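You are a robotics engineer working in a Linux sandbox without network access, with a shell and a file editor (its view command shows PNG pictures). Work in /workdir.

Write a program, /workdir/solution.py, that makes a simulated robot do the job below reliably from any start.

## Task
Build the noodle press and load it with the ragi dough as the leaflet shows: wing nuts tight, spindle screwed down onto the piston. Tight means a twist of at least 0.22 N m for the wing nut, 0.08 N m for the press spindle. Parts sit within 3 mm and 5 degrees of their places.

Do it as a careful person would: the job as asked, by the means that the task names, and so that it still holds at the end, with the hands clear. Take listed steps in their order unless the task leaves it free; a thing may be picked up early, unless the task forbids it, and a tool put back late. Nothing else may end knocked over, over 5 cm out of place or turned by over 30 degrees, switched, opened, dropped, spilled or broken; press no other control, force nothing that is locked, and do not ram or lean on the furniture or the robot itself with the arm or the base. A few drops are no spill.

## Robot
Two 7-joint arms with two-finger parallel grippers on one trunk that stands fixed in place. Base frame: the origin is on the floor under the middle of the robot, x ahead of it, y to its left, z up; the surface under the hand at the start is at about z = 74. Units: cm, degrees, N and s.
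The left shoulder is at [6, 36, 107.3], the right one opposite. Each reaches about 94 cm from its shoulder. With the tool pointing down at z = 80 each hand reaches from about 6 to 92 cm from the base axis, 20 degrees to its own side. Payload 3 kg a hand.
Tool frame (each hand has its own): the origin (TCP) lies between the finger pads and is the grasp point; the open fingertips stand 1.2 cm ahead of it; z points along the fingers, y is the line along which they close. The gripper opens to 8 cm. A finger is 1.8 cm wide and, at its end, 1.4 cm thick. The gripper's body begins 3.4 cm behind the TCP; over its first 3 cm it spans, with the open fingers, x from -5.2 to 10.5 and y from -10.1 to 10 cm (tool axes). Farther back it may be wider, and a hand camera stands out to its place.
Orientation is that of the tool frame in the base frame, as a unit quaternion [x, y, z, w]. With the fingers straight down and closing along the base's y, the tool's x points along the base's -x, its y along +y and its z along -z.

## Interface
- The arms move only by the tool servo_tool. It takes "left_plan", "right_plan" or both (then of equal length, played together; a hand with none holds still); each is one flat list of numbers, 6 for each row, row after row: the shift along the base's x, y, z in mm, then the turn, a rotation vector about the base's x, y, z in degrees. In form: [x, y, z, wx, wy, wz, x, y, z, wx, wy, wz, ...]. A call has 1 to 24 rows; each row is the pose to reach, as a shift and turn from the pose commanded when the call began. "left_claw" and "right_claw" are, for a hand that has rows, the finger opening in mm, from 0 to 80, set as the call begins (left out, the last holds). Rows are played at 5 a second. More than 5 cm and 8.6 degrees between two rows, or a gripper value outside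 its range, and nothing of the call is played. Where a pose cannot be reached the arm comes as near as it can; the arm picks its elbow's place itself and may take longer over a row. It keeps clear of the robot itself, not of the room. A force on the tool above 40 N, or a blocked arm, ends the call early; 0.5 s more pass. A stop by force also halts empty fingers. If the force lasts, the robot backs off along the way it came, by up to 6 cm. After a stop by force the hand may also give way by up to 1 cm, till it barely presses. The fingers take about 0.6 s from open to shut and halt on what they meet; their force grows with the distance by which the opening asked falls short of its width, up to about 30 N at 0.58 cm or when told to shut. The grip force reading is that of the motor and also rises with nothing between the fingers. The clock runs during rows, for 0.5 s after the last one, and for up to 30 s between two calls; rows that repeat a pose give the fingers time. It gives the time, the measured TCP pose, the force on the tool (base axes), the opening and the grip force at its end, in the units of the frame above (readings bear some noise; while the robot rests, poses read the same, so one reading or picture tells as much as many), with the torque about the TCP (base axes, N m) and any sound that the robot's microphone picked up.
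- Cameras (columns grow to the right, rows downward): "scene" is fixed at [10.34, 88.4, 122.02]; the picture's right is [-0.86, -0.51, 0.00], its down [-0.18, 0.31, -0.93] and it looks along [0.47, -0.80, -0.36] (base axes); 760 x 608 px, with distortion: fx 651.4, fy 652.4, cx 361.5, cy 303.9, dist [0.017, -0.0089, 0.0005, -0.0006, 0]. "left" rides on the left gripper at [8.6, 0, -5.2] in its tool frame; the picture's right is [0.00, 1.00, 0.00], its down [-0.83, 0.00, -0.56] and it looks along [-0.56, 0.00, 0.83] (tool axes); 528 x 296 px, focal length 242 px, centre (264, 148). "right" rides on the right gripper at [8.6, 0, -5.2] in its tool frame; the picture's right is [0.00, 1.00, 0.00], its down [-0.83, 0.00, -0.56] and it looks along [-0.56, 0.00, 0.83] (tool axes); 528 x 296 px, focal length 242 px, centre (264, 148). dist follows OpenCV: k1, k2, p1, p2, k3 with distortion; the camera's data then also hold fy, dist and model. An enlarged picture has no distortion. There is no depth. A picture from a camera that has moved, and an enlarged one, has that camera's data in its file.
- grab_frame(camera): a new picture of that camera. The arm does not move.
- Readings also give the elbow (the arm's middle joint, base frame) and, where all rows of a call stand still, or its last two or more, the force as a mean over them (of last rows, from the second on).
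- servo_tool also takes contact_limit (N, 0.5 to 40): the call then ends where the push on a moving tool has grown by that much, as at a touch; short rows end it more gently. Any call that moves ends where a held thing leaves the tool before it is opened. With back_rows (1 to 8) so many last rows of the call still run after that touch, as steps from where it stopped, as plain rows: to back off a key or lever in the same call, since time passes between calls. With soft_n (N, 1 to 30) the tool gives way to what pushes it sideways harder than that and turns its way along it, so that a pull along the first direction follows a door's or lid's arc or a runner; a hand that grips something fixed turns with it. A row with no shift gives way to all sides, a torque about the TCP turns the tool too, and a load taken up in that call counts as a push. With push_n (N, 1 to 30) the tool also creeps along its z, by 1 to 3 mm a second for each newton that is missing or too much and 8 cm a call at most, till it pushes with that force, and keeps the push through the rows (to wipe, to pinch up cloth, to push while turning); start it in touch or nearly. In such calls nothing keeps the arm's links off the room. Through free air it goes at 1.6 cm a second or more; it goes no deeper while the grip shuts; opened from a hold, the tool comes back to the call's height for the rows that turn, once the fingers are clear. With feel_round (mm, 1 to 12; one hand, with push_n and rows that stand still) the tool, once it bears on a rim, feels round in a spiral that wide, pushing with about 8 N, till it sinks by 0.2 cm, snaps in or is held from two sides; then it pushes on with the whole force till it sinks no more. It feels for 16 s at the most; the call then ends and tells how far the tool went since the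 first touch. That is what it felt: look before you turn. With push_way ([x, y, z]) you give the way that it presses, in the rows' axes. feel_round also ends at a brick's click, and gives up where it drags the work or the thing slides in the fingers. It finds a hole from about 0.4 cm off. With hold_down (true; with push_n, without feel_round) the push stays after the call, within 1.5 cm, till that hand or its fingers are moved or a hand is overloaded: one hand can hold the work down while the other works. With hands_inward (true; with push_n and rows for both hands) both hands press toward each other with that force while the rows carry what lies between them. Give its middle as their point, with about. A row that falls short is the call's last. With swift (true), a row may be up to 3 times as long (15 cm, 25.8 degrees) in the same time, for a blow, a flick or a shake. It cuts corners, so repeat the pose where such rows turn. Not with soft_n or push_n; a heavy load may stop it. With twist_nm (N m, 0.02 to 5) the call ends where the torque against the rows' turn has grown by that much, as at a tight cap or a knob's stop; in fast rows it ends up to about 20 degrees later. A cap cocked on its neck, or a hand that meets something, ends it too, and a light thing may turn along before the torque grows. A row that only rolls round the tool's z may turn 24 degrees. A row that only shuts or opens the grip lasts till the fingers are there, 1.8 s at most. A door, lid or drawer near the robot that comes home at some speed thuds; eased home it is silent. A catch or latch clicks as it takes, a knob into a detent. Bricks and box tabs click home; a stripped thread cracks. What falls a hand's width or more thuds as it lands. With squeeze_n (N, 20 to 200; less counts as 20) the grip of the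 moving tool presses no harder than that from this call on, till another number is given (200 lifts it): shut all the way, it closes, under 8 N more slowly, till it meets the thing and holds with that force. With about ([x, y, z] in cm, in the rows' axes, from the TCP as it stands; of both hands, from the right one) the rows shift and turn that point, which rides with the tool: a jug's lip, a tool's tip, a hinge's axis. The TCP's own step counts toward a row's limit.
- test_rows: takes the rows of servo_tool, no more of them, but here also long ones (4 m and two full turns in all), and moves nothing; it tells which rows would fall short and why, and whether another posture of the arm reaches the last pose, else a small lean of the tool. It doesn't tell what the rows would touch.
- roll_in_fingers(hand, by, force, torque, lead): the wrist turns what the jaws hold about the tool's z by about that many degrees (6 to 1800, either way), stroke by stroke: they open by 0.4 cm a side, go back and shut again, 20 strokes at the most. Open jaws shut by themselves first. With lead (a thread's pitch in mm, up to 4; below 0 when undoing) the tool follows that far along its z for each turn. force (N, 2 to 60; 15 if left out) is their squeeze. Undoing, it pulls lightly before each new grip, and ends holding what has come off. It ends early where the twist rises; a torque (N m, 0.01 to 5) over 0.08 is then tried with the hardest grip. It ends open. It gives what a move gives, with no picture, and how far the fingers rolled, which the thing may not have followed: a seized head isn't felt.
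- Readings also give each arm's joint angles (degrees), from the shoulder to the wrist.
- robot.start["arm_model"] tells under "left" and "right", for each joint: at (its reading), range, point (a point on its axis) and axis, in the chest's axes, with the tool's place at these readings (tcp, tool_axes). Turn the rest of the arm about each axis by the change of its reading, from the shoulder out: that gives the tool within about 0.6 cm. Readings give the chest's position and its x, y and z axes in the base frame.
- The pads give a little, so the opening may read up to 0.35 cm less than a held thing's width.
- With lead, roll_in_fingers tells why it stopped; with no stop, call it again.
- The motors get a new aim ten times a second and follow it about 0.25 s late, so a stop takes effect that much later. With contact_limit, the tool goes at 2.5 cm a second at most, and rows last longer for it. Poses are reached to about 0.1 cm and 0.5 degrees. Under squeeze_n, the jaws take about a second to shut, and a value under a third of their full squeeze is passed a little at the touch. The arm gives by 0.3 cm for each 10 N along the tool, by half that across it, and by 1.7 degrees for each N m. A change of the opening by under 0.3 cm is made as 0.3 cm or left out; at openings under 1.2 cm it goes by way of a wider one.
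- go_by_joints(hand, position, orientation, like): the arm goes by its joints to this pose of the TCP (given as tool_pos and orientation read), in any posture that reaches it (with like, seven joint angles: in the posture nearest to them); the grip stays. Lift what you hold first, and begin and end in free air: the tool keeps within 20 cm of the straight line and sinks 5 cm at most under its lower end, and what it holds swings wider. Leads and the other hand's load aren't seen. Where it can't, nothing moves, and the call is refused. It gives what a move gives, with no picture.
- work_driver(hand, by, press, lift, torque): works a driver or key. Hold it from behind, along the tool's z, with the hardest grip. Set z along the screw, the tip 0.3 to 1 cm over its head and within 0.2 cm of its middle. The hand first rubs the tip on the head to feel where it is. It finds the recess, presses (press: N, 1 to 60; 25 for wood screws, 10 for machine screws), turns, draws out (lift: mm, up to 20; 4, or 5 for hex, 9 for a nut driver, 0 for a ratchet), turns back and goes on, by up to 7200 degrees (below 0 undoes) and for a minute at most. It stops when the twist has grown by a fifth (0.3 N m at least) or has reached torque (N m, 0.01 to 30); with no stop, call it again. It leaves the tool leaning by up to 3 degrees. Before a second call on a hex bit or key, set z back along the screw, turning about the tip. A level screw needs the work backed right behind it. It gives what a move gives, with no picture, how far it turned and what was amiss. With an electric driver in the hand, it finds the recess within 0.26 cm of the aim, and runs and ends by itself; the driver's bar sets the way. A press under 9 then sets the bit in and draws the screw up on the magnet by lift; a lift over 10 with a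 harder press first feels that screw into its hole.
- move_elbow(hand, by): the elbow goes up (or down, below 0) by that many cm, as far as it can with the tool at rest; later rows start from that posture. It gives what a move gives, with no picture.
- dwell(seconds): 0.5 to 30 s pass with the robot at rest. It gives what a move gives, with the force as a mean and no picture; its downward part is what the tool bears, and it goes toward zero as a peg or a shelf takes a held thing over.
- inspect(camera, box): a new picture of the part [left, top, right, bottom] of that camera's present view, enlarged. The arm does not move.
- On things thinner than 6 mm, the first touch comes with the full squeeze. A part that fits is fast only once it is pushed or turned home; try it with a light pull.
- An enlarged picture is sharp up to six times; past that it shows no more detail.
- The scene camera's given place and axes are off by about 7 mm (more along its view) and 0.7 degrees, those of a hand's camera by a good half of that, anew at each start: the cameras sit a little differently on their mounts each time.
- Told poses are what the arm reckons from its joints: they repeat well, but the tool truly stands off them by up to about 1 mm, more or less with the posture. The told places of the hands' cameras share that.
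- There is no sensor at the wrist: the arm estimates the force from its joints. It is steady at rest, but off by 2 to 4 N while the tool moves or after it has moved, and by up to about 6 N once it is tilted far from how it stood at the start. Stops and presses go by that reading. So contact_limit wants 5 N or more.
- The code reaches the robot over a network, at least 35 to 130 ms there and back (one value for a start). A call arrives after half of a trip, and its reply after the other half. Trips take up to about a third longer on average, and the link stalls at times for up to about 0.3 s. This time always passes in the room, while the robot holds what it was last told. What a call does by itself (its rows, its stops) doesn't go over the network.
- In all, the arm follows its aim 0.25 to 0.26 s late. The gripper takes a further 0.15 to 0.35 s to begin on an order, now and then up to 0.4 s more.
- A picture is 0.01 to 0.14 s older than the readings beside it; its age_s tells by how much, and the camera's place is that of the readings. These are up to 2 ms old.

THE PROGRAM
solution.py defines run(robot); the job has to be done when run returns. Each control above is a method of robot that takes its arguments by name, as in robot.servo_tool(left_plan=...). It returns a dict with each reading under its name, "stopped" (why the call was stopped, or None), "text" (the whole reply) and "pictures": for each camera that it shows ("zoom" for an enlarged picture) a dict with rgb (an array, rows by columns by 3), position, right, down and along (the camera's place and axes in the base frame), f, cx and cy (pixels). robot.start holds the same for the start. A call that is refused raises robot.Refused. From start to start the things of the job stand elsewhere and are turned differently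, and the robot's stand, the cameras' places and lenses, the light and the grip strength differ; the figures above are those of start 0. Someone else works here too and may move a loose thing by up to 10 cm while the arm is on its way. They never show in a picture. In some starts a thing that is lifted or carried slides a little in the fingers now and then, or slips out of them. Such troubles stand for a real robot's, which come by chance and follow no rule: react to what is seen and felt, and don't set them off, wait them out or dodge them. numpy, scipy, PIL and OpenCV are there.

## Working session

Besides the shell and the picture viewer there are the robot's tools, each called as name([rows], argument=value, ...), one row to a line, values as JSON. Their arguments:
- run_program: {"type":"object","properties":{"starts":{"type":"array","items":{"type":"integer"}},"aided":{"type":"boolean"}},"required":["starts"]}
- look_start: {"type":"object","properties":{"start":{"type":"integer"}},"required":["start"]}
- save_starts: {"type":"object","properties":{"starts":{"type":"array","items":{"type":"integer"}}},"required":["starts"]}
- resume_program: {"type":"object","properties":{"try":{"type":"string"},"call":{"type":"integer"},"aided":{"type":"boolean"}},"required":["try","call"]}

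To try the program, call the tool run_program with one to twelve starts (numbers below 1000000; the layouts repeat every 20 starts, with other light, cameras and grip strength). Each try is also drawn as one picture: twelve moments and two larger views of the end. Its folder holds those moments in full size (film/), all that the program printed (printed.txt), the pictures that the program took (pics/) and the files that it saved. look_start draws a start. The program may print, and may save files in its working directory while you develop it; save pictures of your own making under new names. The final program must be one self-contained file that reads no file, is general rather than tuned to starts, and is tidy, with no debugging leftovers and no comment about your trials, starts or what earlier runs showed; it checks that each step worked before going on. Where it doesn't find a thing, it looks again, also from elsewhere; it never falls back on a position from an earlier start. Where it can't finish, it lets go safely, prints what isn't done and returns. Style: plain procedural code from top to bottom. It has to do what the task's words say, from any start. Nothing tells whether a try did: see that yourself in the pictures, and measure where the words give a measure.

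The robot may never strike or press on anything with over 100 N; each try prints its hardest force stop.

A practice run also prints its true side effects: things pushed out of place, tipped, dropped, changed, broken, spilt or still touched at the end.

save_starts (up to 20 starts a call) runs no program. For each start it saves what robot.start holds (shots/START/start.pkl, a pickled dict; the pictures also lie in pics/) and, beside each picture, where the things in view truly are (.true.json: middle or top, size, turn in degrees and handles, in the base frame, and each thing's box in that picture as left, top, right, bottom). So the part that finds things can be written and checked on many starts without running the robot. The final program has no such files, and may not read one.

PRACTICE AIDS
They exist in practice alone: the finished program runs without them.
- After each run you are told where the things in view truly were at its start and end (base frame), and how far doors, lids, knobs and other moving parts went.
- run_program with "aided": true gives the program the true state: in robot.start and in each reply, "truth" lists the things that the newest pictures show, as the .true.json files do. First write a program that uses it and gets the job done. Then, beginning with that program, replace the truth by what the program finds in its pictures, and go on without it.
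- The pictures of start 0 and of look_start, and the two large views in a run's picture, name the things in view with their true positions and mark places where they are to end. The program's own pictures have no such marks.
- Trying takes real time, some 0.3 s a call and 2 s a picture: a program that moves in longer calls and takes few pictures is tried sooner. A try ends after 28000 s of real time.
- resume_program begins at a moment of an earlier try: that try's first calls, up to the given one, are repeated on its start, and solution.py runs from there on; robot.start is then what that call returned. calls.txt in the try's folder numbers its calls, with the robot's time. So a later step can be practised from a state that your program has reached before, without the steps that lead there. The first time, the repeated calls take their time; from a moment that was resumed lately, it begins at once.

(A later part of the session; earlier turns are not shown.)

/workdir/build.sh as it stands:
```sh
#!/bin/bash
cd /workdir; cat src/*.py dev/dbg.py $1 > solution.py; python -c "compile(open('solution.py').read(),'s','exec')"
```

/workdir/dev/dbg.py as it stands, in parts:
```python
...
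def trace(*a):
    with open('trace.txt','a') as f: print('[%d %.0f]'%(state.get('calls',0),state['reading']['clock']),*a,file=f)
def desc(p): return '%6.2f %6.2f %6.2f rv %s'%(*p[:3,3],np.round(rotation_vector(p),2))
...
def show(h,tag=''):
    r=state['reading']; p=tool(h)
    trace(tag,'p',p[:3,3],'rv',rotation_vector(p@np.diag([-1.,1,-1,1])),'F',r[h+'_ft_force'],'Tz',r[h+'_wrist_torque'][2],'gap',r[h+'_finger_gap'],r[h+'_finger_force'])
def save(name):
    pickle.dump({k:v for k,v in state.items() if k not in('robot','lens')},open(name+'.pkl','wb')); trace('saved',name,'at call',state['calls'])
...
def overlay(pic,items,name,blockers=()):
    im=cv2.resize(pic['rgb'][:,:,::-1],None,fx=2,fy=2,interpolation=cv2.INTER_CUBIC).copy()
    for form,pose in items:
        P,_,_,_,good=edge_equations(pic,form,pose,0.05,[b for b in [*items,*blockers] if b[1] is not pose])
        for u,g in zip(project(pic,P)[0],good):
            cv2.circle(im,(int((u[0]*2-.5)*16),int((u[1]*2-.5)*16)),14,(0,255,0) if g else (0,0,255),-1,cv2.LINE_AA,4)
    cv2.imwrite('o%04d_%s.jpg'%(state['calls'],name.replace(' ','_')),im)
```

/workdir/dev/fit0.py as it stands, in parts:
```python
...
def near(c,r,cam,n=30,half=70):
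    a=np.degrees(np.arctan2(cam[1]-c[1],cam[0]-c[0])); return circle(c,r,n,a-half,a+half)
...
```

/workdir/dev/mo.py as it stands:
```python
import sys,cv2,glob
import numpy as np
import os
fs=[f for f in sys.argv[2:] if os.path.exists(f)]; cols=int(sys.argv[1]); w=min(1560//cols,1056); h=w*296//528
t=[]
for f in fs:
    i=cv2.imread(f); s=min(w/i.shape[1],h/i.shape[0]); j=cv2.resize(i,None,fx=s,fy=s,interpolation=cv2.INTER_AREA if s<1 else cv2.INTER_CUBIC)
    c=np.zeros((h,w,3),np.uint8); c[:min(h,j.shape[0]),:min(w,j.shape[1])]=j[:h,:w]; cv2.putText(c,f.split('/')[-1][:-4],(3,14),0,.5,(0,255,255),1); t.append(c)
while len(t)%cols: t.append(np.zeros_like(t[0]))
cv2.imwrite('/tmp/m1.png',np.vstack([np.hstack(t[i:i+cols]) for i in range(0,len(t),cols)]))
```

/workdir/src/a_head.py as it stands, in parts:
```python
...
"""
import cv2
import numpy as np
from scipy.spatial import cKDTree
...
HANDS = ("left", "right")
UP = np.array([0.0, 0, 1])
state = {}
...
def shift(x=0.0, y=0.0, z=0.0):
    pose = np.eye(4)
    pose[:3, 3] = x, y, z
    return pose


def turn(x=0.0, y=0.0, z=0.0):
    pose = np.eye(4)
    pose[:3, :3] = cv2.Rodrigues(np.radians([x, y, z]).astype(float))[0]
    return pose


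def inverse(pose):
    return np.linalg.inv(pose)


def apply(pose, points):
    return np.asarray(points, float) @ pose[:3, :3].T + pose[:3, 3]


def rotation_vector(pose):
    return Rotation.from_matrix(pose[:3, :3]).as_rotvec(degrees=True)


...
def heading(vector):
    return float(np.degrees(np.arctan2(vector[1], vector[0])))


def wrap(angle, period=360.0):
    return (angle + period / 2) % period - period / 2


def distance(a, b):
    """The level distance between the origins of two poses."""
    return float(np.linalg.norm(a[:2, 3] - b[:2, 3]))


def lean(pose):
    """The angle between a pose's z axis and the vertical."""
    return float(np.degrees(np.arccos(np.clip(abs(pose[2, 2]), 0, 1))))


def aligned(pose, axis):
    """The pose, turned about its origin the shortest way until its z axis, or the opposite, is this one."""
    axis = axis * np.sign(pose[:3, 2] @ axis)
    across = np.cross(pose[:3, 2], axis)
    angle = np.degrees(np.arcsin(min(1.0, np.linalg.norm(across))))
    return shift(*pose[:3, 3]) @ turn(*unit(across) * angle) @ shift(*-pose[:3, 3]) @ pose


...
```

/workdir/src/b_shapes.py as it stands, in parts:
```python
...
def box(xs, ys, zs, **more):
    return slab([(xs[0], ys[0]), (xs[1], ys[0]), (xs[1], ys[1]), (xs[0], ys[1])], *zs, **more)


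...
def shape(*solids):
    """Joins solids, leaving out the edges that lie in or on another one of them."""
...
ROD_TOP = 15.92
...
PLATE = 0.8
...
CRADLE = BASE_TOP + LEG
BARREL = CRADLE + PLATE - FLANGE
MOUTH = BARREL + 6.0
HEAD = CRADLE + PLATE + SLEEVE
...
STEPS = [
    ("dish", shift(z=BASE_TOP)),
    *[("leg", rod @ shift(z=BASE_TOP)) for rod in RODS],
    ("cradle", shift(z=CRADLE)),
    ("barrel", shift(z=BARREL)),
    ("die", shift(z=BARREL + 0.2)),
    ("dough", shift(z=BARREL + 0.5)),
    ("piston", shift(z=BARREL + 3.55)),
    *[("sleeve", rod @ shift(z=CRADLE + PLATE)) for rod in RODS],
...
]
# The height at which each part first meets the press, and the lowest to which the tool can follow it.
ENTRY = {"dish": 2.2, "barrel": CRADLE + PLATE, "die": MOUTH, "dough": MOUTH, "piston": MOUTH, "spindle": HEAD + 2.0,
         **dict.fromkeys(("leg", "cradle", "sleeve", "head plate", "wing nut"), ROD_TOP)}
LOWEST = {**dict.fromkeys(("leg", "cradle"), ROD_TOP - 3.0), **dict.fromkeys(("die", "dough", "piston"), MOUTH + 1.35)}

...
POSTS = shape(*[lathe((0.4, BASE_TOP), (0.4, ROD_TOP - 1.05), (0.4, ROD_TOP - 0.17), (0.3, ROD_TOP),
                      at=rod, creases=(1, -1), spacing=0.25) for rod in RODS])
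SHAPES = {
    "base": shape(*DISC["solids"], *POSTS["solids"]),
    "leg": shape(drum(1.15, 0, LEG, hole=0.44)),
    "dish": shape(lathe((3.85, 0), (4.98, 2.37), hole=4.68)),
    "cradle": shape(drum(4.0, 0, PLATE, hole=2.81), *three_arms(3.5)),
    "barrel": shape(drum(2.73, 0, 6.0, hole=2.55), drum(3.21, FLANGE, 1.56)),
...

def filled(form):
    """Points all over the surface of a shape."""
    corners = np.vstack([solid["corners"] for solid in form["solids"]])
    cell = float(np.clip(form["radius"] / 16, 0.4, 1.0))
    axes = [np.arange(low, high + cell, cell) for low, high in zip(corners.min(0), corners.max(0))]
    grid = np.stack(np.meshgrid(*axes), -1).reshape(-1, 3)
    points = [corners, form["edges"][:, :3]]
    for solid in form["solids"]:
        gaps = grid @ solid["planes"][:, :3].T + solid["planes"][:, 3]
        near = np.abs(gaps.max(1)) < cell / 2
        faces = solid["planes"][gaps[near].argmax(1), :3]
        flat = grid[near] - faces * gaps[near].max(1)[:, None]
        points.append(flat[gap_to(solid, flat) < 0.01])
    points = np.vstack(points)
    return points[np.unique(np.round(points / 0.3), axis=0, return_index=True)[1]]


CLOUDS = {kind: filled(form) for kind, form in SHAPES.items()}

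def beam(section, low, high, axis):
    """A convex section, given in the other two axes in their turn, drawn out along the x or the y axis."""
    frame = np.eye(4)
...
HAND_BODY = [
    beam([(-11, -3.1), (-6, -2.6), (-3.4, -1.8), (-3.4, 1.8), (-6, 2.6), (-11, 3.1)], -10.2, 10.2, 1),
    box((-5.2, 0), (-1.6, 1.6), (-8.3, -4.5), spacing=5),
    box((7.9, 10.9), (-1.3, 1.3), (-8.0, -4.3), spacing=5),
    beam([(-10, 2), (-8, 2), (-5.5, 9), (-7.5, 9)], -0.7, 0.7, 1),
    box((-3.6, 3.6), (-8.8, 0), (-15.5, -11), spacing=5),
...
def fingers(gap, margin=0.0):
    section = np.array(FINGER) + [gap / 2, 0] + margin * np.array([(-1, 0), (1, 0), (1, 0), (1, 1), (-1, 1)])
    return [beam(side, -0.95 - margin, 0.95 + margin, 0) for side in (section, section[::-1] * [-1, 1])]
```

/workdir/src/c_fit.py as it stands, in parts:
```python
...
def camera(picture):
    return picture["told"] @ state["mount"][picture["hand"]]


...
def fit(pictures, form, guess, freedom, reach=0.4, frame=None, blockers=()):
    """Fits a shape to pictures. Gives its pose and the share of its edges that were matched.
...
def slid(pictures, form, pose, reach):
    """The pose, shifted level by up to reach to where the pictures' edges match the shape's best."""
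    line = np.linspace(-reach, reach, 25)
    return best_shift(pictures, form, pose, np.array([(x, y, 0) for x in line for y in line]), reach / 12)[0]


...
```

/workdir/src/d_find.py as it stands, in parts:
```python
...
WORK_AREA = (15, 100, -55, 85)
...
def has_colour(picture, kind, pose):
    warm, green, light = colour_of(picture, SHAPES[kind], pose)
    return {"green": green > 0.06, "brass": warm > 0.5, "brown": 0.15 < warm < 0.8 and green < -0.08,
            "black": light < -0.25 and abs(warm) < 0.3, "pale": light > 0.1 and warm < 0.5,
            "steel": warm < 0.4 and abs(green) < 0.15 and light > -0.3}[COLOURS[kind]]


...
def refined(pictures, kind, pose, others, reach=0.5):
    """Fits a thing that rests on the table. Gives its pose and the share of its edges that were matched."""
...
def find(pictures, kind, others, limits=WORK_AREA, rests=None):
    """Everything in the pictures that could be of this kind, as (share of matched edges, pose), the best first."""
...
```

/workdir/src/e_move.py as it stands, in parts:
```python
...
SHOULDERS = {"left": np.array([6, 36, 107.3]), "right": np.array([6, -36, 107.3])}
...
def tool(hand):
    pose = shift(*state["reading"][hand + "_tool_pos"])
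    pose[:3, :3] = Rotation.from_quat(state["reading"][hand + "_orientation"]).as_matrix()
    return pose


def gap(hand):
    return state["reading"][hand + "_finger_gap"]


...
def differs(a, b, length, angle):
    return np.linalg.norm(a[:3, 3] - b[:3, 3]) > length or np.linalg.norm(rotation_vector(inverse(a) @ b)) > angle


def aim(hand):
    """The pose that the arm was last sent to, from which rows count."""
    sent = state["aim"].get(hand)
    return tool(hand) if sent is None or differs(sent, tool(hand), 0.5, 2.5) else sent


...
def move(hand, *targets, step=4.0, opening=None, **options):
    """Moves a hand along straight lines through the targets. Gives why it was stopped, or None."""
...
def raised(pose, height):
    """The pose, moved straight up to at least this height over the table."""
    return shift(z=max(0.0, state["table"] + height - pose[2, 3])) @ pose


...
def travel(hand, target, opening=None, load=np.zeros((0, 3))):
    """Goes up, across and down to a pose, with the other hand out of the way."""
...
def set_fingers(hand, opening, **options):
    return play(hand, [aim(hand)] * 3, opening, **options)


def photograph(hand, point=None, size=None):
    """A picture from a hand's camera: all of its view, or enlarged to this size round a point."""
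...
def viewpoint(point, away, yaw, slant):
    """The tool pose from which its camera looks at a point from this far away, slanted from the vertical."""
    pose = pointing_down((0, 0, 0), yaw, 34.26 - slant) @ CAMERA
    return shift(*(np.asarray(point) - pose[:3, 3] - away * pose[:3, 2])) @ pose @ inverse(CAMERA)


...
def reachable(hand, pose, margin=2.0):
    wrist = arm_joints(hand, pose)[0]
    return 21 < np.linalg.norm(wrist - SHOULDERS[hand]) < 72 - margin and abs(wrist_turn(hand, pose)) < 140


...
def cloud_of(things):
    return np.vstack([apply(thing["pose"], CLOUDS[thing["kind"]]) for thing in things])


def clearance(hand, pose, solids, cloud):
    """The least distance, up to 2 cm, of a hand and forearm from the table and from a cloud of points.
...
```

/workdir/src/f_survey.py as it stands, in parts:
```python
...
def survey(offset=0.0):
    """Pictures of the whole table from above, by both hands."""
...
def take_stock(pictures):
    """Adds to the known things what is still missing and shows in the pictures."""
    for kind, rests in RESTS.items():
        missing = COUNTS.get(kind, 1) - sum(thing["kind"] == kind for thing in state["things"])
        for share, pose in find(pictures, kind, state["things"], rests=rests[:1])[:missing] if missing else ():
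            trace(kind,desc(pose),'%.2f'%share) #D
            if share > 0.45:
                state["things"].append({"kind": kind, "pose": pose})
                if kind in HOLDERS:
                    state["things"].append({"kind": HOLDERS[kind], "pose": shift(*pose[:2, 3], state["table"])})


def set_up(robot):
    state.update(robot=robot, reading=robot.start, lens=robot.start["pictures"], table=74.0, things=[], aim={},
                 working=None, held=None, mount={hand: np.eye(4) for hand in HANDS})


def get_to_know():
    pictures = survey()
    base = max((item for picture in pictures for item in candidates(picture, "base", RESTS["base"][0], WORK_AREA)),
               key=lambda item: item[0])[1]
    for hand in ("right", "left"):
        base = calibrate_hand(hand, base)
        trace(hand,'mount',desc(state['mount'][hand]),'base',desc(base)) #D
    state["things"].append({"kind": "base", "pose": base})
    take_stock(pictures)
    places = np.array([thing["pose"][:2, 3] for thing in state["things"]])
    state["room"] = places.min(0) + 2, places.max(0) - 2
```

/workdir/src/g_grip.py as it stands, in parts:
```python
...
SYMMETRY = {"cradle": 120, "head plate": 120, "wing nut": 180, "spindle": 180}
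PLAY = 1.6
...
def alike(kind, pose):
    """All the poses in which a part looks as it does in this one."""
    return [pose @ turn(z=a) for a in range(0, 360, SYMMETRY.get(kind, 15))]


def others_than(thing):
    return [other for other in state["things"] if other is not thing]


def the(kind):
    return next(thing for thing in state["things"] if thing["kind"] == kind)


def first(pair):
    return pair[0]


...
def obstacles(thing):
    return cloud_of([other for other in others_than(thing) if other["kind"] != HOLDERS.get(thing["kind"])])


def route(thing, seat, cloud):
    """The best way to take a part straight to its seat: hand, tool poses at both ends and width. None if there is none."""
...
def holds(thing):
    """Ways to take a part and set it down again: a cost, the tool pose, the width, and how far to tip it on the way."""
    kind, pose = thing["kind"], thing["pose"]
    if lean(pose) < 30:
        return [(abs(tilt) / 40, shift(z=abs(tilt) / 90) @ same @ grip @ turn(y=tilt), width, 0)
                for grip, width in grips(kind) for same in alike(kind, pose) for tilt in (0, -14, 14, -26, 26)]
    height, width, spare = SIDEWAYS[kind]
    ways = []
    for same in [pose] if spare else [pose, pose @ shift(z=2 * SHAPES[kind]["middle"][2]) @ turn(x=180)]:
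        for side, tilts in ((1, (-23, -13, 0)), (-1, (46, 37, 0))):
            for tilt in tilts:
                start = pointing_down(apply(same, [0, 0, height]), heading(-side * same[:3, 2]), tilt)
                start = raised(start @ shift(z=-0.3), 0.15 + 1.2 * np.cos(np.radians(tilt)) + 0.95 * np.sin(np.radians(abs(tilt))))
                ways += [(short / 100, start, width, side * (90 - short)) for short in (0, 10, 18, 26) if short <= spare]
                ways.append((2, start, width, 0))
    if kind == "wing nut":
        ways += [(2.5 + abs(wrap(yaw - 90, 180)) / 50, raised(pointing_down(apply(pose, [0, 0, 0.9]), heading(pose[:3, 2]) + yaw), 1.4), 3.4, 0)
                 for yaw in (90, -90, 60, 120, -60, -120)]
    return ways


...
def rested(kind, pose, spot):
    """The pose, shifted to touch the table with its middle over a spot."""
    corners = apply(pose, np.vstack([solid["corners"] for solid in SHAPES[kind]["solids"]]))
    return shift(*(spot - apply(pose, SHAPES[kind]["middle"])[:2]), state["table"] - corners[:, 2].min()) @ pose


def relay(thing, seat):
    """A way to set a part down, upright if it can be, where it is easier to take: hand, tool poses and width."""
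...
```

View /tmp/m1.png

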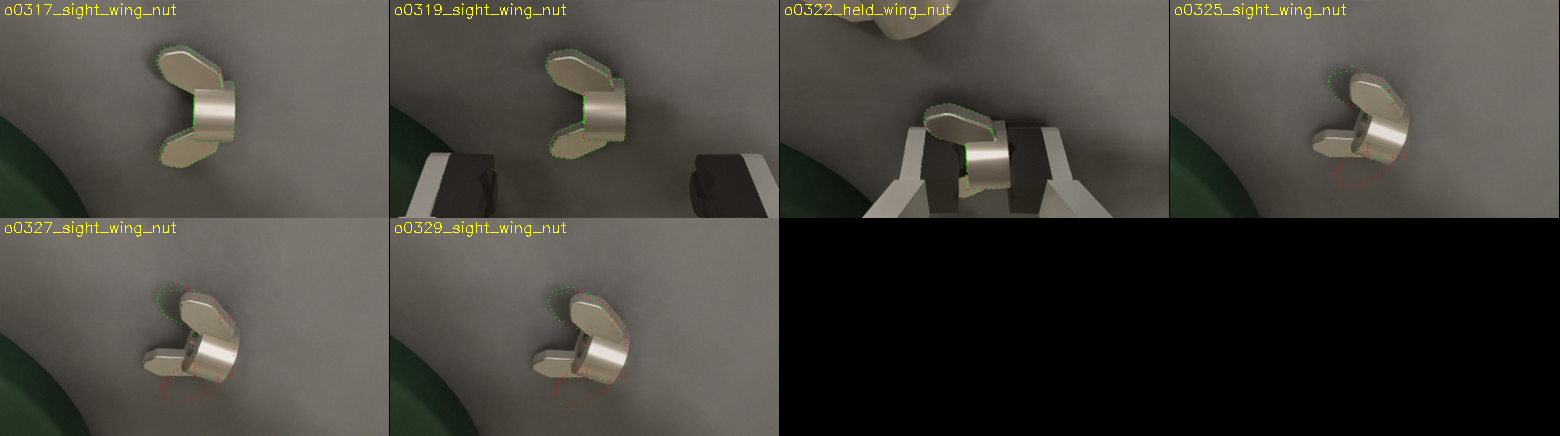

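```bash
cd /workdir; cat > src/h_steps.py <<'E'
# ---------------------------------------------------------------- finding parts again

def close_up(hand, kind, pose):
    return photograph(hand, apply(pose, SHAPES[kind]["middle"]), 2 * SHAPES[kind]["radius"] + 2)


def views_of(point, away, angles):
    """Pictures of a point from these (yaw, slant) angles, each by a hand that gets there, the working one first."""
    for yaw, slant in angles:
        for hand in sorted(HANDS, key=lambda hand: hand != state["working"]):
            pose = viewpoint(point, away, heading(point - SHOULDERS[hand]) + yaw, slant)
            if reachable(hand, pose) and clearance(hand, pose, HAND_BODY + fingers(8), cloud_of(state["things"])) > 1.5:
                travel(hand, pose, opening=8)
                yield photograph(hand, point, 0.85 * away)
                break


def look_for(thing, near):
    """Finds a part that isn't where it was: round a point first, then all over the table. Says whether it did."""
    kind, point = thing["kind"], np.r_[near[:2], state["table"]]
    limits = point[0] - 16, point[0] + 16, point[1] - 18, point[1] + 18
    for attempt in range(3):
        pictures = survey(8.0 * attempt - 12) if attempt else list(views_of(point, 38, ((0, 12), (35, 30), (-35, 30))))
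        for share, pose in find(pictures, kind, others_than(thing), WORK_AREA if attempt else limits):
            trace('look_for',attempt,kind,desc(pose),'%.2f'%share) #D
            if share > 0.45 and sum(not differs(pose, other, 0.6, 180) for other in thing["missed"]) < 2:
                thing["pose"] = pose
                return True
    return False


def sight(hand, thing, reach):
    """Fits a loose part anew from where the hand is. Says whether it was there."""
    kind, known = thing["kind"], thing["pose"]
    picture = close_up(hand, kind, known)
    starts = [known, slid([picture], SHAPES[kind], known, reach)]
    pose, share = max((refined([picture], kind, start, others_than(thing), 0.25) for start in starts), key=share_of)
    trace('sight',kind,desc(inverse(known)@pose),'%.2f'%share); overlay(picture,[(SHAPES[kind],pose)],'sight '+kind) #D
    if share < 0.6 or not has_colour(picture, kind, pose):
        thing["missed"].append(known)
        return False
    if kind not in SYMMETRY:
        pose = shift(*pose[:3, 3] - known[:3, 3]) @ aligned(known, pose[:3, 2] if lean(known) > 30 else UP)
    middle = apply(pose, SHAPES[kind]["middle"])
    ray = middle - camera(picture)[:3, 3]
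    thing["pose"] = shift(*ray * (apply(known, SHAPES[kind]["middle"]) - middle)[2] / ray[2]) @ pose
    return True


# ---------------------------------------------------------------- carrying parts

def in_hand(hand, thing, held):
    """The pose of the held part in the tool frame, as the camera sees it now. None if it is gone."""
    kind, frame = thing["kind"], tool(hand)
    if gap(hand) < 0.15:
        return None
    picture = close_up(hand, kind, frame @ held)
    freedom = np.array([0.15, 0.15, 0.15, 2, 2, 2]) * (0.05 if kind == "dough" else 1)
    pose, share = fit([picture], SHAPES[kind], frame @ held, freedom, 0.4, frame, standing())
    trace('held',kind,desc(inverse(frame)@pose@inverse(held)),'%.2f'%share); overlay(picture,[(SHAPES[kind],pose)],'held '+kind) #D
    if kind == "dough" and (share < 0.4 or not has_colour(picture, kind, pose)):
        return None
    return inverse(frame) @ pose


def let_go(hand, opening, rise):
    set_fingers(hand, opening)
    state["held"] = None
    move(hand, shift(z=rise) @ aim(hand), step=2)


def pick(hand, thing, start, width):
    """Takes a part with the tool at this pose and lifts it. Gives its pose in the tool frame, or None."""
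    kind, grip = thing["kind"], inverse(thing["pose"]) @ start
    travel(hand, shift(z=7) @ start, opening=width + PLAY)
    if not sight(hand, thing, 0.9):
        return None
    move(hand, shift(z=2.5) @ thing["pose"] @ grip, step=2)
    if not sight(hand, thing, 0.3):
        return None
    for limit in (8, 12):
        if not move(hand, thing["pose"] @ grip, step=0.5, contact_limit=limit):
            break
    if differs(tool(hand), thing["pose"] @ grip, 0.3, 3):
        return None
    held = inverse(tool(hand)) @ thing["pose"]
    for opening in width + np.array([0.6, 0.26, -0.08, -0.42]) if kind == "dough" else [0]:
        set_fingers(hand, opening)
    show(hand,'gripped') #D
    state["held"] = thing
    held = in_hand(hand, thing, held)
    if held is not None:
        move(hand, shift(z=3) @ aim(hand), step=1.5)
        held = in_hand(hand, thing, held)
    if held is None:
        let_go(hand, width + PLAY, 4)
    return held


def carry(hand, thing, held, target):
    """Takes the held part to where the tool is at the target. Gives its pose in the tool frame there, or None."""
    travel(hand, target, load=apply(held, CLOUDS[thing["kind"]]))
    held = in_hand(hand, thing, held)
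    if held is None:
        thing["pose"] = shift(*tool(hand)[:2, 3] - thing["pose"][:2, 3]) @ thing["pose"]
        let_go(hand, gap(hand), 4)
    return held


def lined_up(kind, seat, held, end):
    """The tool pose, turned much as the end pose is, that has the held part at its seat."""
    if kind in SYMMETRY:
        poses = alike(kind, seat)
    else:
        poses = [shift(*seat[:3, 3] - (end @ held)[:3, 3]) @ aligned(end @ held, seat[:3, 2])]
    return min((pose @ inverse(held) for pose in poses), key=lambda pose: np.linalg.norm(rotation_vector(inverse(end) @ pose)))


def set_down(hand, thing, held, end, width):
    """Sets the held part on the table, much as the end pose has it. Says whether it did."""
    kind, planned = thing["kind"], end @ held
    held = carry(hand, thing, held, shift(z=3) @ end)
    if held is None:
        return False
    goal = lined_up(kind, planned, held, end)
    move(hand, shift(z=0.6) @ goal, step=1.5)
    if kind == "dough":
        move(hand, goal, step=0.3)
    for limit in () if kind == "dough" else (6, 9):
        move(hand, shift(z=-0.7) @ goal, step=0.15, contact_limit=limit)
        if tool(hand)[2, 3] < goal[2, 3] + 0.15:
            break
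    show(hand,'put %.2f'%(tool(hand)[2,3]-goal[2,3])) #D
    pose = tool(hand) @ held
    if lean(pose) < 40:
        pose = aligned(pose, UP)
        pose = pose if pose[2, 2] > 0 else pose @ shift(z=2 * SHAPES[kind]["middle"][2]) @ turn(x=180)
    thing["pose"] = rested(kind, pose, apply(pose, SHAPES[kind]["middle"])[:2])
    let_go(hand, width + PLAY, 4)
    return True


# ---------------------------------------------------------------- putting parts into the press

def standing():
    """The shapes and poses of the press as far as it is built, as they hide what is behind them."""
    return [(BARREL_WALL if thing["kind"] == "barrel" else SHAPES[thing["kind"]], thing["pose"])
            for thing in state["things"] if "place" in thing]


def sight_press(hand, point, load):
    """Fits the base anew from where the hand is, most closely round a point."""
    base = the("base")
    pictures = [photograph(hand), photograph(hand, point, 8)]
    pose, share = fit(pictures, SHAPES["base"], base["pose"], [0.15, 0.15, 0.04, 0.03, 0.03, 0.5], 0.2,
                      blockers=[load, *standing()[1:]])
    trace('press',desc(inverse(base['pose'])@pose),'%.2f'%share) #D
    overlay(pictures[1],[(SHAPES['base'],pose),load],'press',standing()[1:]) #D
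    return pose


def line_up(hand, thing, place, held, end):
    """Brings the held part just over its place. Gives its pose in the tool frame and the tool pose that seats it."""
    kind, base = thing["kind"], the("base")["pose"]
    rise = ENTRY[kind] - place[2, 3]
    held = carry(hand, thing, held, shift(z=rise + 1.5) @ lined_up(kind, base @ place, held, end))
    if held is None:
        return None, None
    base = sight_press(hand, apply(base @ place, [0, 0, rise]), (SHAPES[kind], tool(hand) @ held))
    goal = lined_up(kind, base @ place, held, end)
    move(hand, shift(z=rise + 0.4) @ goal)
    trace('err',(tool(hand)-goal)[:3,3]-[0,0,rise],rotation_vector(tool(hand)@inverse(goal))) #D
    return held, goal


def insert(hand, thing, place, held, end, width):
    """Lowers the held part into its place and lets it go. Says whether it did."""
    kind = thing["kind"]
    for attempt in range(4):
        held, goal = line_up(hand, thing, place, held, end)
        if held is None:
            return False
        entry = goal[2, 3] + ENTRY[kind] - place[2, 3]
        bottom = raised(shift(z=0.05) @ goal, LOWEST.get(kind, 0))
        inside = raised(bottom, entry - 0.8 - state["table"])
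        for limit in (8, 11):
            if not move(hand, inside, step=0.2, contact_limit=limit):
                break
        show(hand,'in %.2f'%(tool(hand)[2,3]-entry)) #D
        if tool(hand)[2, 3] < (entry + inside[2, 3]) / 2:
            for limit in (10, 14, 14):
                if not move(hand, bottom, step=0.6, contact_limit=limit):
                    break
            show(hand,'down %.2f'%(tool(hand)[2,3]-bottom[2,3])) #D
            let_go(hand, width + 1, state["table"] + ROD_TOP + 5 - tool(hand)[2, 3])
            return True
    return False


def seated(hand, thing, place):
    """Whether the part is seen to sit in its place."""
    kind, seat = thing["kind"], the("base")["pose"] @ place
    middle = apply(seat, SHAPES[kind]["middle"])
    for picture in chain([close_up(hand, kind, seat)], views_of(middle, 26, ((0, 3), (50, 25), (-50, 25)))):
        pose, share = fit([picture], SHAPES[kind], seat, [0.15, 0.15, 0.1, 1, 1, 1], 0.35, blockers=standing())
        trace('seated',kind,desc(inverse(seat)@pose),'%.2f'%share); overlay(picture,[(SHAPES[kind],pose)],'seated '+kind,standing()) #D
        if share > 0.6 and not differs(pose, seat, 0.45, 4):
            return True
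    return False


def next_move(kind, seat):
    """The loose part of this kind to take next, the way to take it, and whether that way ends at the seat."""
    loose = [thing for thing in state["things"] if thing["kind"] == kind and "place" not in thing]
    loose.sort(key=lambda thing: -distance(thing["pose"], seat))
    for thing in loose:
        way = route(thing, seat, obstacles(thing)) if lean(thing["pose"]) < 30 else None
        if way:
            return thing, way, True
    for thing in loose:
        way = relay(thing, seat)
        if way:
            return thing, way, False
    return None, None, False


def install(kind, place):
    """Gets one part of this kind into its place in the press. Says whether it did."""
    for _ in range(10):
        thing, way, direct = next_move(kind, the("base")["pose"] @ place)
        if thing is None:
            return False
        hand, start, end, width = way
        held = pick(hand, thing, start, width)
        if held is not None and not direct and set_down(hand, thing, held, end, width):
            continue
        if held is not None and direct and insert(hand, thing, place, held, end, width):
            if seated(hand, thing, place):
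                thing.update(pose=the("base")["pose"] @ place, place=place)
                return True
        if state["held"] or not look_for(thing, thing["pose"][:3, 3]):
            return False
    return False


E
python - <<'E'
s=open('/workdir/src/a_head.py').read()
s=s.replace('import cv2\n','from itertools import chain\n\nimport cv2\n')
open('/workdir/src/a_head.py','w').write(s)
s=open('/workdir/src/b_shapes.py').read()
s=s.replace('''

def filled(form):''','''BARREL_WALL = shape(*[box((2.57, 2.73), (-0.36, 0.36), (0, 6.0), at=turn(z=a), spacing=5) for a in range(0, 360, 15)])


def filled(form):''')
s=s.replace("for kind, form in SHAPES.items()}\n\ndef beam","for kind, form in SHAPES.items()}\n\n\ndef beam")
s=s.replace('("die", shift(z=BARREL + 0.2))','("die", shift(z=BARREL + 0.3))').replace("BARREL + 3.55","BARREL + 3.6").replace("BARREL + 0.5)","BARREL + 0.55)")
open('/workdir/src/b_shapes.py','w').write(s)
s=open('/workdir/src/f_survey.py').read()
s=s.replace('state["things"].append({"kind": kind, "pose": pose})','state["things"].append({"kind": kind, "pose": pose, "missed": []})')
s=s.replace('{"kind": "base", "pose": base}','{"kind": "base", "pose": base, "place": np.eye(4)}')
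open('/workdir/src/f_survey.py','w').write(s)
s=open('/workdir/src/g_grip.py').read()
s=s.replace("1.4), 3.4, 0)\n                 for yaw in (90, -90, 60, 120, -60, -120)]","1.4), 2.0 + abs(wrap(yaw - 90, 180)) / 15, 0)\n                 for yaw in (90, -90, 75, 105, -75, -105, 60, 120, -60, -120)]")
open('/workdir/src/g_grip.py','w').write(s)
s=open('/workdir/src/h_steps.py').read()
s=s.replace("blockers=standing())\n        trace('seated'","blockers=around)\n        trace('seated'").replace("'seated '+kind,standing())","'seated '+kind,around)")
s=s.replace("    for picture in chain(","    around = [(POSTS, the(\"base\")[\"pose\"]), *(item for item in standing()[1:] if item[0] is BARREL_WALL or kind not in FILLING)]\n    for picture in chain(")
open('/workdir/src/h_steps.py','w').write(s)
s=open('/workdir/src/b_shapes.py').read()
s=s.replace('# The height at which each part first meets','FILLING = ("die", "dough", "piston")\n# The height at which each part first meets')
s=s.replace('"barrel": CRADLE + PLATE, "die": MOUTH, "dough": MOUTH, "piston": MOUTH, "spindle": HEAD + 2.0,','"barrel": CRADLE + PLATE, "spindle": HEAD + 2.0, **dict.fromkeys(FILLING, MOUTH),').replace('dict.fromkeys(("die", "dough", "piston"), MOUTH + 1.35)','dict.fromkeys(FILLING, MOUTH + 1.35)')
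open('/workdir/src/b_shapes.py','w').write(s)
E
cat > dev/x4.py <<'E'
def run(robot):
    set_up(robot)
    get_to_know(); save('known')
    for i,(kind,place) in enumerate(STEPS[:13]):
        trace('=====',i,kind)
        if not install(kind,place): trace('FAILED'); print('FAILED',i,kind); return
        save('s%02d'%i)
    for _ in range(3):
        thing,way,direct=next_move('wing nut',the('base')['pose']@STEPS[13][1])
        if direct: break
        hand,start,end,width=way
        held=pick(hand,thing,start,width)
        if held is not None: set_down(hand,thing,held,end,width)
    save('nut')
E
./build.sh dev/x4.py
```

```text
(no output)
```

run_program(starts=[2,4])

```text
start 2: the program crashed; ended at 137 s after 71 calls; force stops 0; side effects: none; picture: runs/017_start2/film.png
truly, at the start (base frame, cm): press base middle [52.3, 19.8, 82.0], turned -90.0 degrees; steel noodle dish middle [32.3, 31.4, 75.2], turned 77.0 degrees; barrel cradle middle [56.8, 39.6, 75.8], turned -76.0 degrees; head plate middle [61.9, 59.7, 75.0], turned -46.0 degrees; press barrel middle [72.2, -12.5, 77.0], turned 3.0 degrees; noodle die middle [55.3, 2.3, 74.6], turned 144.0 degrees; ragi dough middle [31.4, 7.3, 75.9], turned -82.0 degrees; brass piston middle [44.5, 1.1, 75.6], turned -48.0 degrees; black press leg middle [56.5, -13.3, 76.7], turned -85.0 degrees; steel press sleeve middle [32.2, 22.1, 77.1], turned -171.0 degrees; black press leg middle [58.5, -4.1, 76.7], turned -168.0 degrees; steel press sleeve middle [37.1, -10.8, 77.1], turned -25.0 degrees; black press leg middle [49.7, -16.3, 76.7], turned -94.0 degrees; steel press sleeve middle [40.3, -6.3, 77.1], turned 86.0 degrees; wing nut middle [44.4, 33.7, 74.9], turned 49.0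 degrees; wing nut middle [42.1, -15.9, 74.9], turned 41.0 degrees
truly, at the end (base frame, cm): press base middle [52.3, 19.8, 82.0], turned -90.0 degrees; steel noodle dish middle [32.3, 31.4, 75.2], turned 77.0 degrees; barrel cradle middle [56.8, 39.6, 75.8], turned -76.0 degrees; head plate middle [61.9, 59.7, 75.0], turned -46.0 degrees; press barrel middle [72.2, -12.5, 77.0], turned 3.0 degrees; noodle die middle [55.3, 2.3, 74.6], turned 144.0 degrees; brass piston middle [44.5, 1.1, 75.6], turned -48.0 degrees; black press leg middle [56.5, -13.3, 76.7], turned -85.0 degrees; steel press sleeve middle [32.2, 22.1, 77.1], turned -171.0 degrees; black press leg middle [58.5, -4.1, 76.7], turned -168.0 degrees; wing nut middle [44.4, 33.7, 74.9], turned 49.0 degrees; wing nut middle [32.4, 16.6, 74.9], turned -169.0 degrees; press spindle middle [36.9, 51.9, 79.0], turned -57.0 degrees; spindle block middle [36.9, 51.9, 76.0], turned -92.0 degrees; wooden rest middle [55.2, 39.2, 74.7], turned -84.0 degrees
Traceback (most recent call last):
  File "solution.py", line 1365, in run
    if not install(kind,place): trace('FAILED'); print('FAILED',i,kind); return
           ~~~~~~~^^^^^^^^^^^^
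  File "solution.py", line 1322, in install
    if state["held"] or not look_for(thing, thing["pose"][:3, 3]):
                            ~~~~~~~~^^^^^^^^^^^^^^^^^^^^^^^^^^^^^
  File "solution.py", line 1103, in look_for
    pictures = survey(8.0 * attempt - 12) if attempt else list(views_of(point, 38, ((0, 12), (35, 30), (-35, 30))))
                                                          ~~~~^^^^^^^^^^^^^^^^^^^^^^^^^^^^^^^^^^^^^^^^^^^^^^^^^^^^^
  File "solution.py", line 1093, in views_of
    travel(hand, pose, opening=8)
    ~~~~~~^^^^^^^^^^^^^^^^^^^^^^^
  File "solution.py", line 768, in travel
    park(HANDS[hand == "left"])
    ~~~~^^^^^^^^^^^^^^^^^^^^^^^
  File "solution.py", line 775, in park
    move(hand, raised(aim(hand), TRAVEL + 8), pointing_down((34, 52 * SIDE[hand], state["table"] + 40), 0))
    ~~~~^^^^^^^^^^^^^^^^^^^^^^^^^^^^^^^^^^^^^^^^^^^^^^^^^^^^^^^^^^^^^^^^^^^^^^^^^^^^^^^^^^^^^^^^^^^^^^^^^^^
  File "solution.py", line 742, in move
    stopped = play(hand, poses[first:first + 22], opening, **options)
  File "solution.py", line 713, in play
    stopped = command("servo_tool", **options).get("stopped")
              ~~~~~~~^^^^^^^^^^^^^^^^^^^^^^^^^
  File "solution.py", line 1335, in command
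    r=_command(name,**k); state['calls']=state.get('calls',0)+1
  File "solution.py", line 676, in command
    reply = getattr(state["robot"], name)(**arguments)
Refused: row 1 steps farther than a row can; nothing moved

start 4: the program ran to its end; ended at 493 s after 346 calls; force stops 0; side effects: none; picture: runs/017_start4/film.png
truly, at the start (base frame, cm): press base middle [48.0, 25.0, 82.0], turned -90.0 degrees; steel noodle dish middle [31.1, 40.6, 75.2], turned 25.0 degrees; barrel cradle middle [54.7, 43.6, 75.8], turned -84.0 degrees; head plate middle [58.4, 61.8, 75.0], turned -173.0 degrees; press barrel middle [58.3, -0.7, 77.0], turned -36.0 degrees; noodle die middle [29.7, -4.9, 74.6], turned -76.0 degrees; ragi dough middle [31.7, 6.5, 75.9], turned -91.0 degrees; brass piston middle [32.2, 24.2, 75.6], turned 50.0 degrees; black press leg middle [51.3, -17.0, 76.7], turned -45.0 degrees; steel press sleeve middle [48.3, 3.3, 77.1], turned -16.0 degrees; black press leg middle [43.2, -2.1, 76.7], turned 57.0 degrees; steel press sleeve middle [40.5, 8.4, 77.1], turned -57.0 degrees; black press leg middle [55.9, -12.5, 76.7], turned -178.0 degrees; steel press sleeve middle [37.3, -16.4, 77.1], turned 48.0 degrees; wing nut middle [52.1, 10.9, 74.9], turned -21.0 degrees; wing nut middle [49.1, -4.7, 74.9], turned -67.0 degrees
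truly, at the end (base frame, cm): press base middle [48.0, 25.0, 82.0], turned -90.0 degrees; steel noodle dish middle [48.0, 24.9, 77.0], turned -7.0 degrees; barrel cradle middle [47.1, 26.4, 81.7], turned 30.0 degrees; head plate middle [47.1, 23.6, 89.3], turned 151.0 degrees; press barrel middle [48.0, 25.0, 83.9], turned -4.0 degrees; brass piston middle [48.1, 25.0, 86.1], turned 64.0 degrees; black press leg middle [54.8, 25.0, 78.5], turned 28.0 degrees; steel press sleeve middle [44.6, 30.9, 85.2], turned -1.0 degrees; black press leg middle [44.6, 19.1, 78.5], turned -86.0 degrees; steel press sleeve middle [44.6, 19.2, 85.2], turned -24.0 degrees; black press leg middle [44.6, 30.9, 78.5], turned -145.0 degrees; steel press sleeve middle [54.8, 25.1, 85.2], turned 91.0 degrees; wing nut middle [52.1, 10.9, 74.9], turned -21.0 degrees; wing nut middle [49.1, -4.7, 74.9], turned -67.0 degrees; wing nut middle [34.8, -9.1, 75.1], turned -120.0 degrees; press spindle middle [41.4, 53.3, 79.0], turned -79.0 degrees
```

```bash
cd /workdir; tail -22 runs/017_start2/trace.txt | cut -c1-220; echo; grep -E "=====|STOP|>|relay|seated|look_for|\] in |down|put|nut" runs/017_start4/trace.txt | cut -c1-125 | sed 's/ rv \[[^]]*\] F/ F/'; cd runs/017_start4;  rm /tmp/m1.png; python ../../dev/mo.py 4 o*seated_[dch]*jpg o*nut*jpg ../017_start2/o*jpg
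```

```text
[62 94] spindle  36.92  51.79  74.02 rv [ -0.     0.03 122.99] 0.88
[62 94] barrel  72.27 -12.53  74.03 rv [ 0.   -0.08  2.18] 0.71
[62 94] dough  31.44   7.20  74.28 rv [ 0.02 -0.01 -3.38] 0.93
[62 94] piston  44.51   1.05  73.91 rv [ 0.02  0.01 -0.37] 0.92
[62 94] die  55.38   2.23  73.90 rv [-0.    0.01 -0.38] 0.84
[62 94] leg  56.49 -13.39  74.00 rv [-0.02 -0.09 -5.45] 0.96
[62 94] leg  58.49  -4.17  74.01 rv [ 0.05  0.01 -2.45] 0.96
[62 94] leg  49.77 -16.39  74.00 rv [-0.   -0.08  3.37] 0.95
[62 94] sleeve  40.32  -6.38  74.00 rv [-0.08  0.09  2.91] 0.85
[62 94] sleeve  32.23  22.05  73.92 rv [ 0.   -0.01 -1.28] 0.80
[62 94] sleeve  37.14 -10.90  73.99 rv [-0.01  0.06  3.48] 0.73
[62 94] wing nut  41.36 -15.16  74.87 rv [86.3  31.8  32.58] 0.84
[62 94] wing nut  43.56  34.34  74.94 rv [84.26 37.46 39.92] 0.78
[62 94] wing nut  32.56  15.41  74.80 rv [  10.17 -120.5  -119.9 ] 0.76
[62 94] saved known at call 62
[62 94] ===== 0 dish
[65 134]    > right hand out of reach, approached as far as the arm can: row 2 (row 2: the arm would meet the other arm; short by 3.9 cm and 3.0 degrees)
[66 134] sight dish   0.02  -0.10  -0.03 rv [ 0.03 -0.07  0.19] 0.96
[67 136]    > right hand out of reach, approached as far as the arm can: row 5 (row 5: the arm would meet the robot's body; short by 1.0 cm and 0.0 degrees)
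[68 136] sight dish   0.02   0.05  -0.05 rv [ 0.06 -0.06  0.53] 0.95
[69 137]    > right hand out of reach, approached as far as the arm can: row 1 (row 1: the arm would meet the robot's body; short by 0.5 cm and 0.0 degrees)
[70 137]    > right hand out of reach, approached as far as the arm can: row 1 (row 1: the arm would meet the other arm; short by 1.3 cm and 0.0 degrees)

[60 92] wing nut  50.11  -4.32  74.85 rv [ 79.53 -50.96 -52.63] 0.79
[60 92] wing nut  35.68  -3.10  74.91 rv [80.97 46.65 46.16] 0.77
[60 92] wing nut  52.33  11.88  74.83 rv [ 88.7  -17.03 -14.68] 0.72
[60 92] ===== 0 dish
[75 140] in -0.40 p [49.24 29.51 78.2 ] F [0.4, -0.4, -1.0] Tz 0.02 gap 0.41 36.3
[76 141] down 0.01 p [49.24 29.52 78.2 ] F [0.4, -0.4, -1.2] Tz 0.01 gap 0.41 36.4
[79 146] seated dish  -0.01  -0.10  -0.02 rv [-0.23 -0.09 -0.01] 0.93
[79 146] ===== 1 leg
[94 164] in -0.79 p [54.84 24.96 94.22] F [1.7, 0.5, 0.1] Tz 0.07 gap 2.15 37.0
[95 165] STOP stopped in row 2 (left hand): the force on the tool changed by as much as was asked; the commanded p
[96 166] STOP stopped in row 2 (left hand): the force on the tool changed by as much as was asked; the commanded p
[97 167] STOP stopped in row 2 (left hand): the force on the tool changed by as much as was asked; the commanded p
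[97 167] down 6.88 p [54.89 24.94 93.8 ] F [1.7, 0.3, 1.3] Tz -0.02 gap 2.15 37.0
[98 169]    > heard: thud
[100 170] seated leg   0.01   0.02  -0.04 rv [-0.01  0.27 -0.16] 0.88
[100 170] ===== 2 leg
[115 188] in -0.80 p [44.44 30.91 94.16] F [0.4, -0.2, 0.2] Tz 0.01 gap 2.2 36.8
[116 189] STOP stopped in row 2 (left hand): the force on the tool changed by as much as was asked; the commanded p
[117 193] down 0.10 p [44.56 30.91 87.02] F [4.4, 0.8, 0.0] Tz 0.11 gap 2.15 37.0
[120 196] seated leg  -0.03   0.00   0.03 rv [-0.03  0.01  0.07] 0.94
[120 196] ===== 3 leg
[136 217] STOP stopped in row 7 (right hand): the force on the tool changed by as much as was asked; the commanded 
[137 218] STOP stopped in row 5 (right hand): the force on the tool changed by as much as was asked; the commanded 
[137 218] in -0.13 p [44.42 19.07 94.89] F [-0.9, -2.6, 1.1] Tz -0.04 gap 2.2 37.4
[143 223] in -0.84 p [44.49 19.06 94.13] F [-1.0, -1.7, -0.9] Tz -0.21 gap 2.2 37.2
[144 225] STOP stopped in row 3 (right hand): the force on the tool changed by as much as was asked; the commanded 
[145 226] STOP stopped in row 3 (right hand): the force on the tool changed by as much as was asked; the commanded 
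[146 227] STOP stopped in row 3 (right hand): the force on the tool changed by as much as was asked; the commanded 
[146 227] down 6.85 p [44.5  19.08 93.77] F [0.2, -1.6, 0.6] Tz -0.09 gap 2.2 36.8
[147 229]    > heard: thud
[149 230] seated leg  -0.02   0.15   0.02 rv [0.05 0.34 0.21] 0.86
[149 230] ===== 4 cradle
[166 256] in -0.71 p [48.89 28.21 90.6 ] F [1.3, -0.7, -2.6] Tz 0.1 gap 1.19 37.0
[167 258] down 0.08 p [48.96 28.19 87.  ] F [1.9, -1.8, -2.3] Tz 0.18 gap 1.19 36.8
[170 262] seated cradle   0.02  -0.03  -0.02 rv [ 0.24 -0.08  0.18] 0.93
[170 262] ===== 5 barrel
[186 283] in -0.79 p [47.94 24.85 86.78] F [-0.9, -1.6, -2.2] Tz -0.07 gap 5.48 36.9
[187 284] down 0.01 p [47.96 24.85 86.48] F [-0.6, -1.6, -1.1] Tz -0.06 gap 5.48 37.1
[190 288] seated barrel   0.09  -0.15  -0.08 rv [-0.79 -0.04  0.05] 0.74
[190 288] ===== 6 die
[205 304] in -0.20 p [47.89 24.87 88.24] F [-2.3, -2.1, 1.2] Tz -0.1 gap 4.55 37.1
[206 306] down 0.00 p [47.9  24.87 88.24] F [-2.3, -2.1, 1.2] Tz -0.09 gap 4.55 37.2
[209 309] seated die   0.03  -0.06  -0.08 rv [ 0.08 -0.37  0.03] 0.97
[209 309] ===== 7 dough
[220 329] STOP stopped in row 3 (left hand): the held thing left the tool; the commanded pose is now the measured o
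[229 337] in -0.76 p [47.91 24.93 88.95] F [1.7, -0.7, 0.8] Tz 0.03 gap 3.39 2.1
[230 338] down 0.00 p [47.86 24.93 88.24] F [1.2, -0.3, -0.3] Tz 0.01 gap 3.39 2.4
[233 341] seated dough  -0.00  -0.14  -0.12 rv [-0.25  0.38 -0.05] 0.91
[233 341] ===== 8 piston
[248 358] in -0.76 p [47.87 25.08 89.19] F [1.4, -0.4, -1.0] Tz 0.08 gap 1.54 37.2
[249 359] down 0.01 p [47.89 25.06 88.25] F [1.2, 0.5, -0.8] Tz -0.02 gap 1.54 36.9
[252 362] seated piston   0.13  -0.06  -0.07 rv [0.27 0.42 0.01] 0.96
[252 362] ===== 9 sleeve
[267 381] in -0.79 p [54.78 25.04 94.73] F [0.9, -0.2, 0.9] Tz 0.02 gap 1.71 37.4
[268 385] down 0.01 p [54.79 25.08 87.7 ] F [1.9, -0.8, 0.9] Tz 0.05 gap 1.71 37.3
[271 388] seated sleeve  -0.01   0.03   0.01 rv [-0.09  0.13 -0.03] 0.91
[271 388] ===== 10 sleeve
[286 405] in -0.80 p [44.6  30.93 94.67] F [1.0, -0.9, 0.1] Tz 0.18 gap 1.77 36.8
[287 408] down 0.03 p [44.53 30.93 87.67] F [1.0, 0.3, 0.9] Tz 0.09 gap 1.77 36.5
[290 412] seated sleeve   0.01   0.03   0.06 rv [ 0.05 -0.01 -0.01] 0.97
[290 412] ===== 11 sleeve
[305 428] in -0.78 p [44.66 19.16 94.69] F [0.5, -0.6, 0.0] Tz 0.12 gap 1.74 36.9
[306 431] down 0.03 p [44.62 19.15 87.67] F [0.9, -0.5, 0.9] Tz 0.07 gap 1.74 36.6
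[309 434] seated sleeve  -0.03   0.02   0.03 rv [ 0.01 -0.1  -0.05] 0.92
[309 434] ===== 12 head plate
[324 453] in -0.81 p [48.01 25.06 91.23] F [1.7, -0.9, -3.4] Tz -0.04 gap 3.36 37.5
[325 455] STOP stopped in row 3 (left hand): the force on the tool changed by as much as was asked; the commanded p
[326 456] down 0.18 p [48.03 25.02 90.59] F [1.0, -2.0, 2.8] Tz 0.04 gap 3.36 37.3
[329 459] seated head plate   0.03  -0.01  -0.07 rv [0.01 0.16 0.57] 0.92
[329 459] relay wing nut left cost -0.40 tip 80 spot [34.73 -9.04] good 0.15
[332 472] sight wing nut   0.07   0.02  -0.01 rv [ 0.03 -1.36  1.06] 0.95
[334 473] sight wing nut  -0.01   0.04   0.08 rv [ 0.54  1.18 -1.14] 0.88
[337 477] held wing nut   0.07   0.06  -0.05 rv [ 0.8   0.32 -0.16] 0.92
[339 478] held wing nut   0.10  -0.00  -0.04 rv [-0.13  0.74  0.44] 0.94
[342 487] held wing nut   0.07  -0.09   0.02 rv [-0.25  0.45  0.23] 0.93
[344 490] STOP stopped in row 7 (left hand): the force on the tool changed by as much as was asked; the commanded p
[344 490] put -0.00 p [35.41 -9.27 75.87] F [1.9, -1.1, 3.4] Tz -0.26 gap 4.06 36.3
[346 493] saved nut at call 346
```

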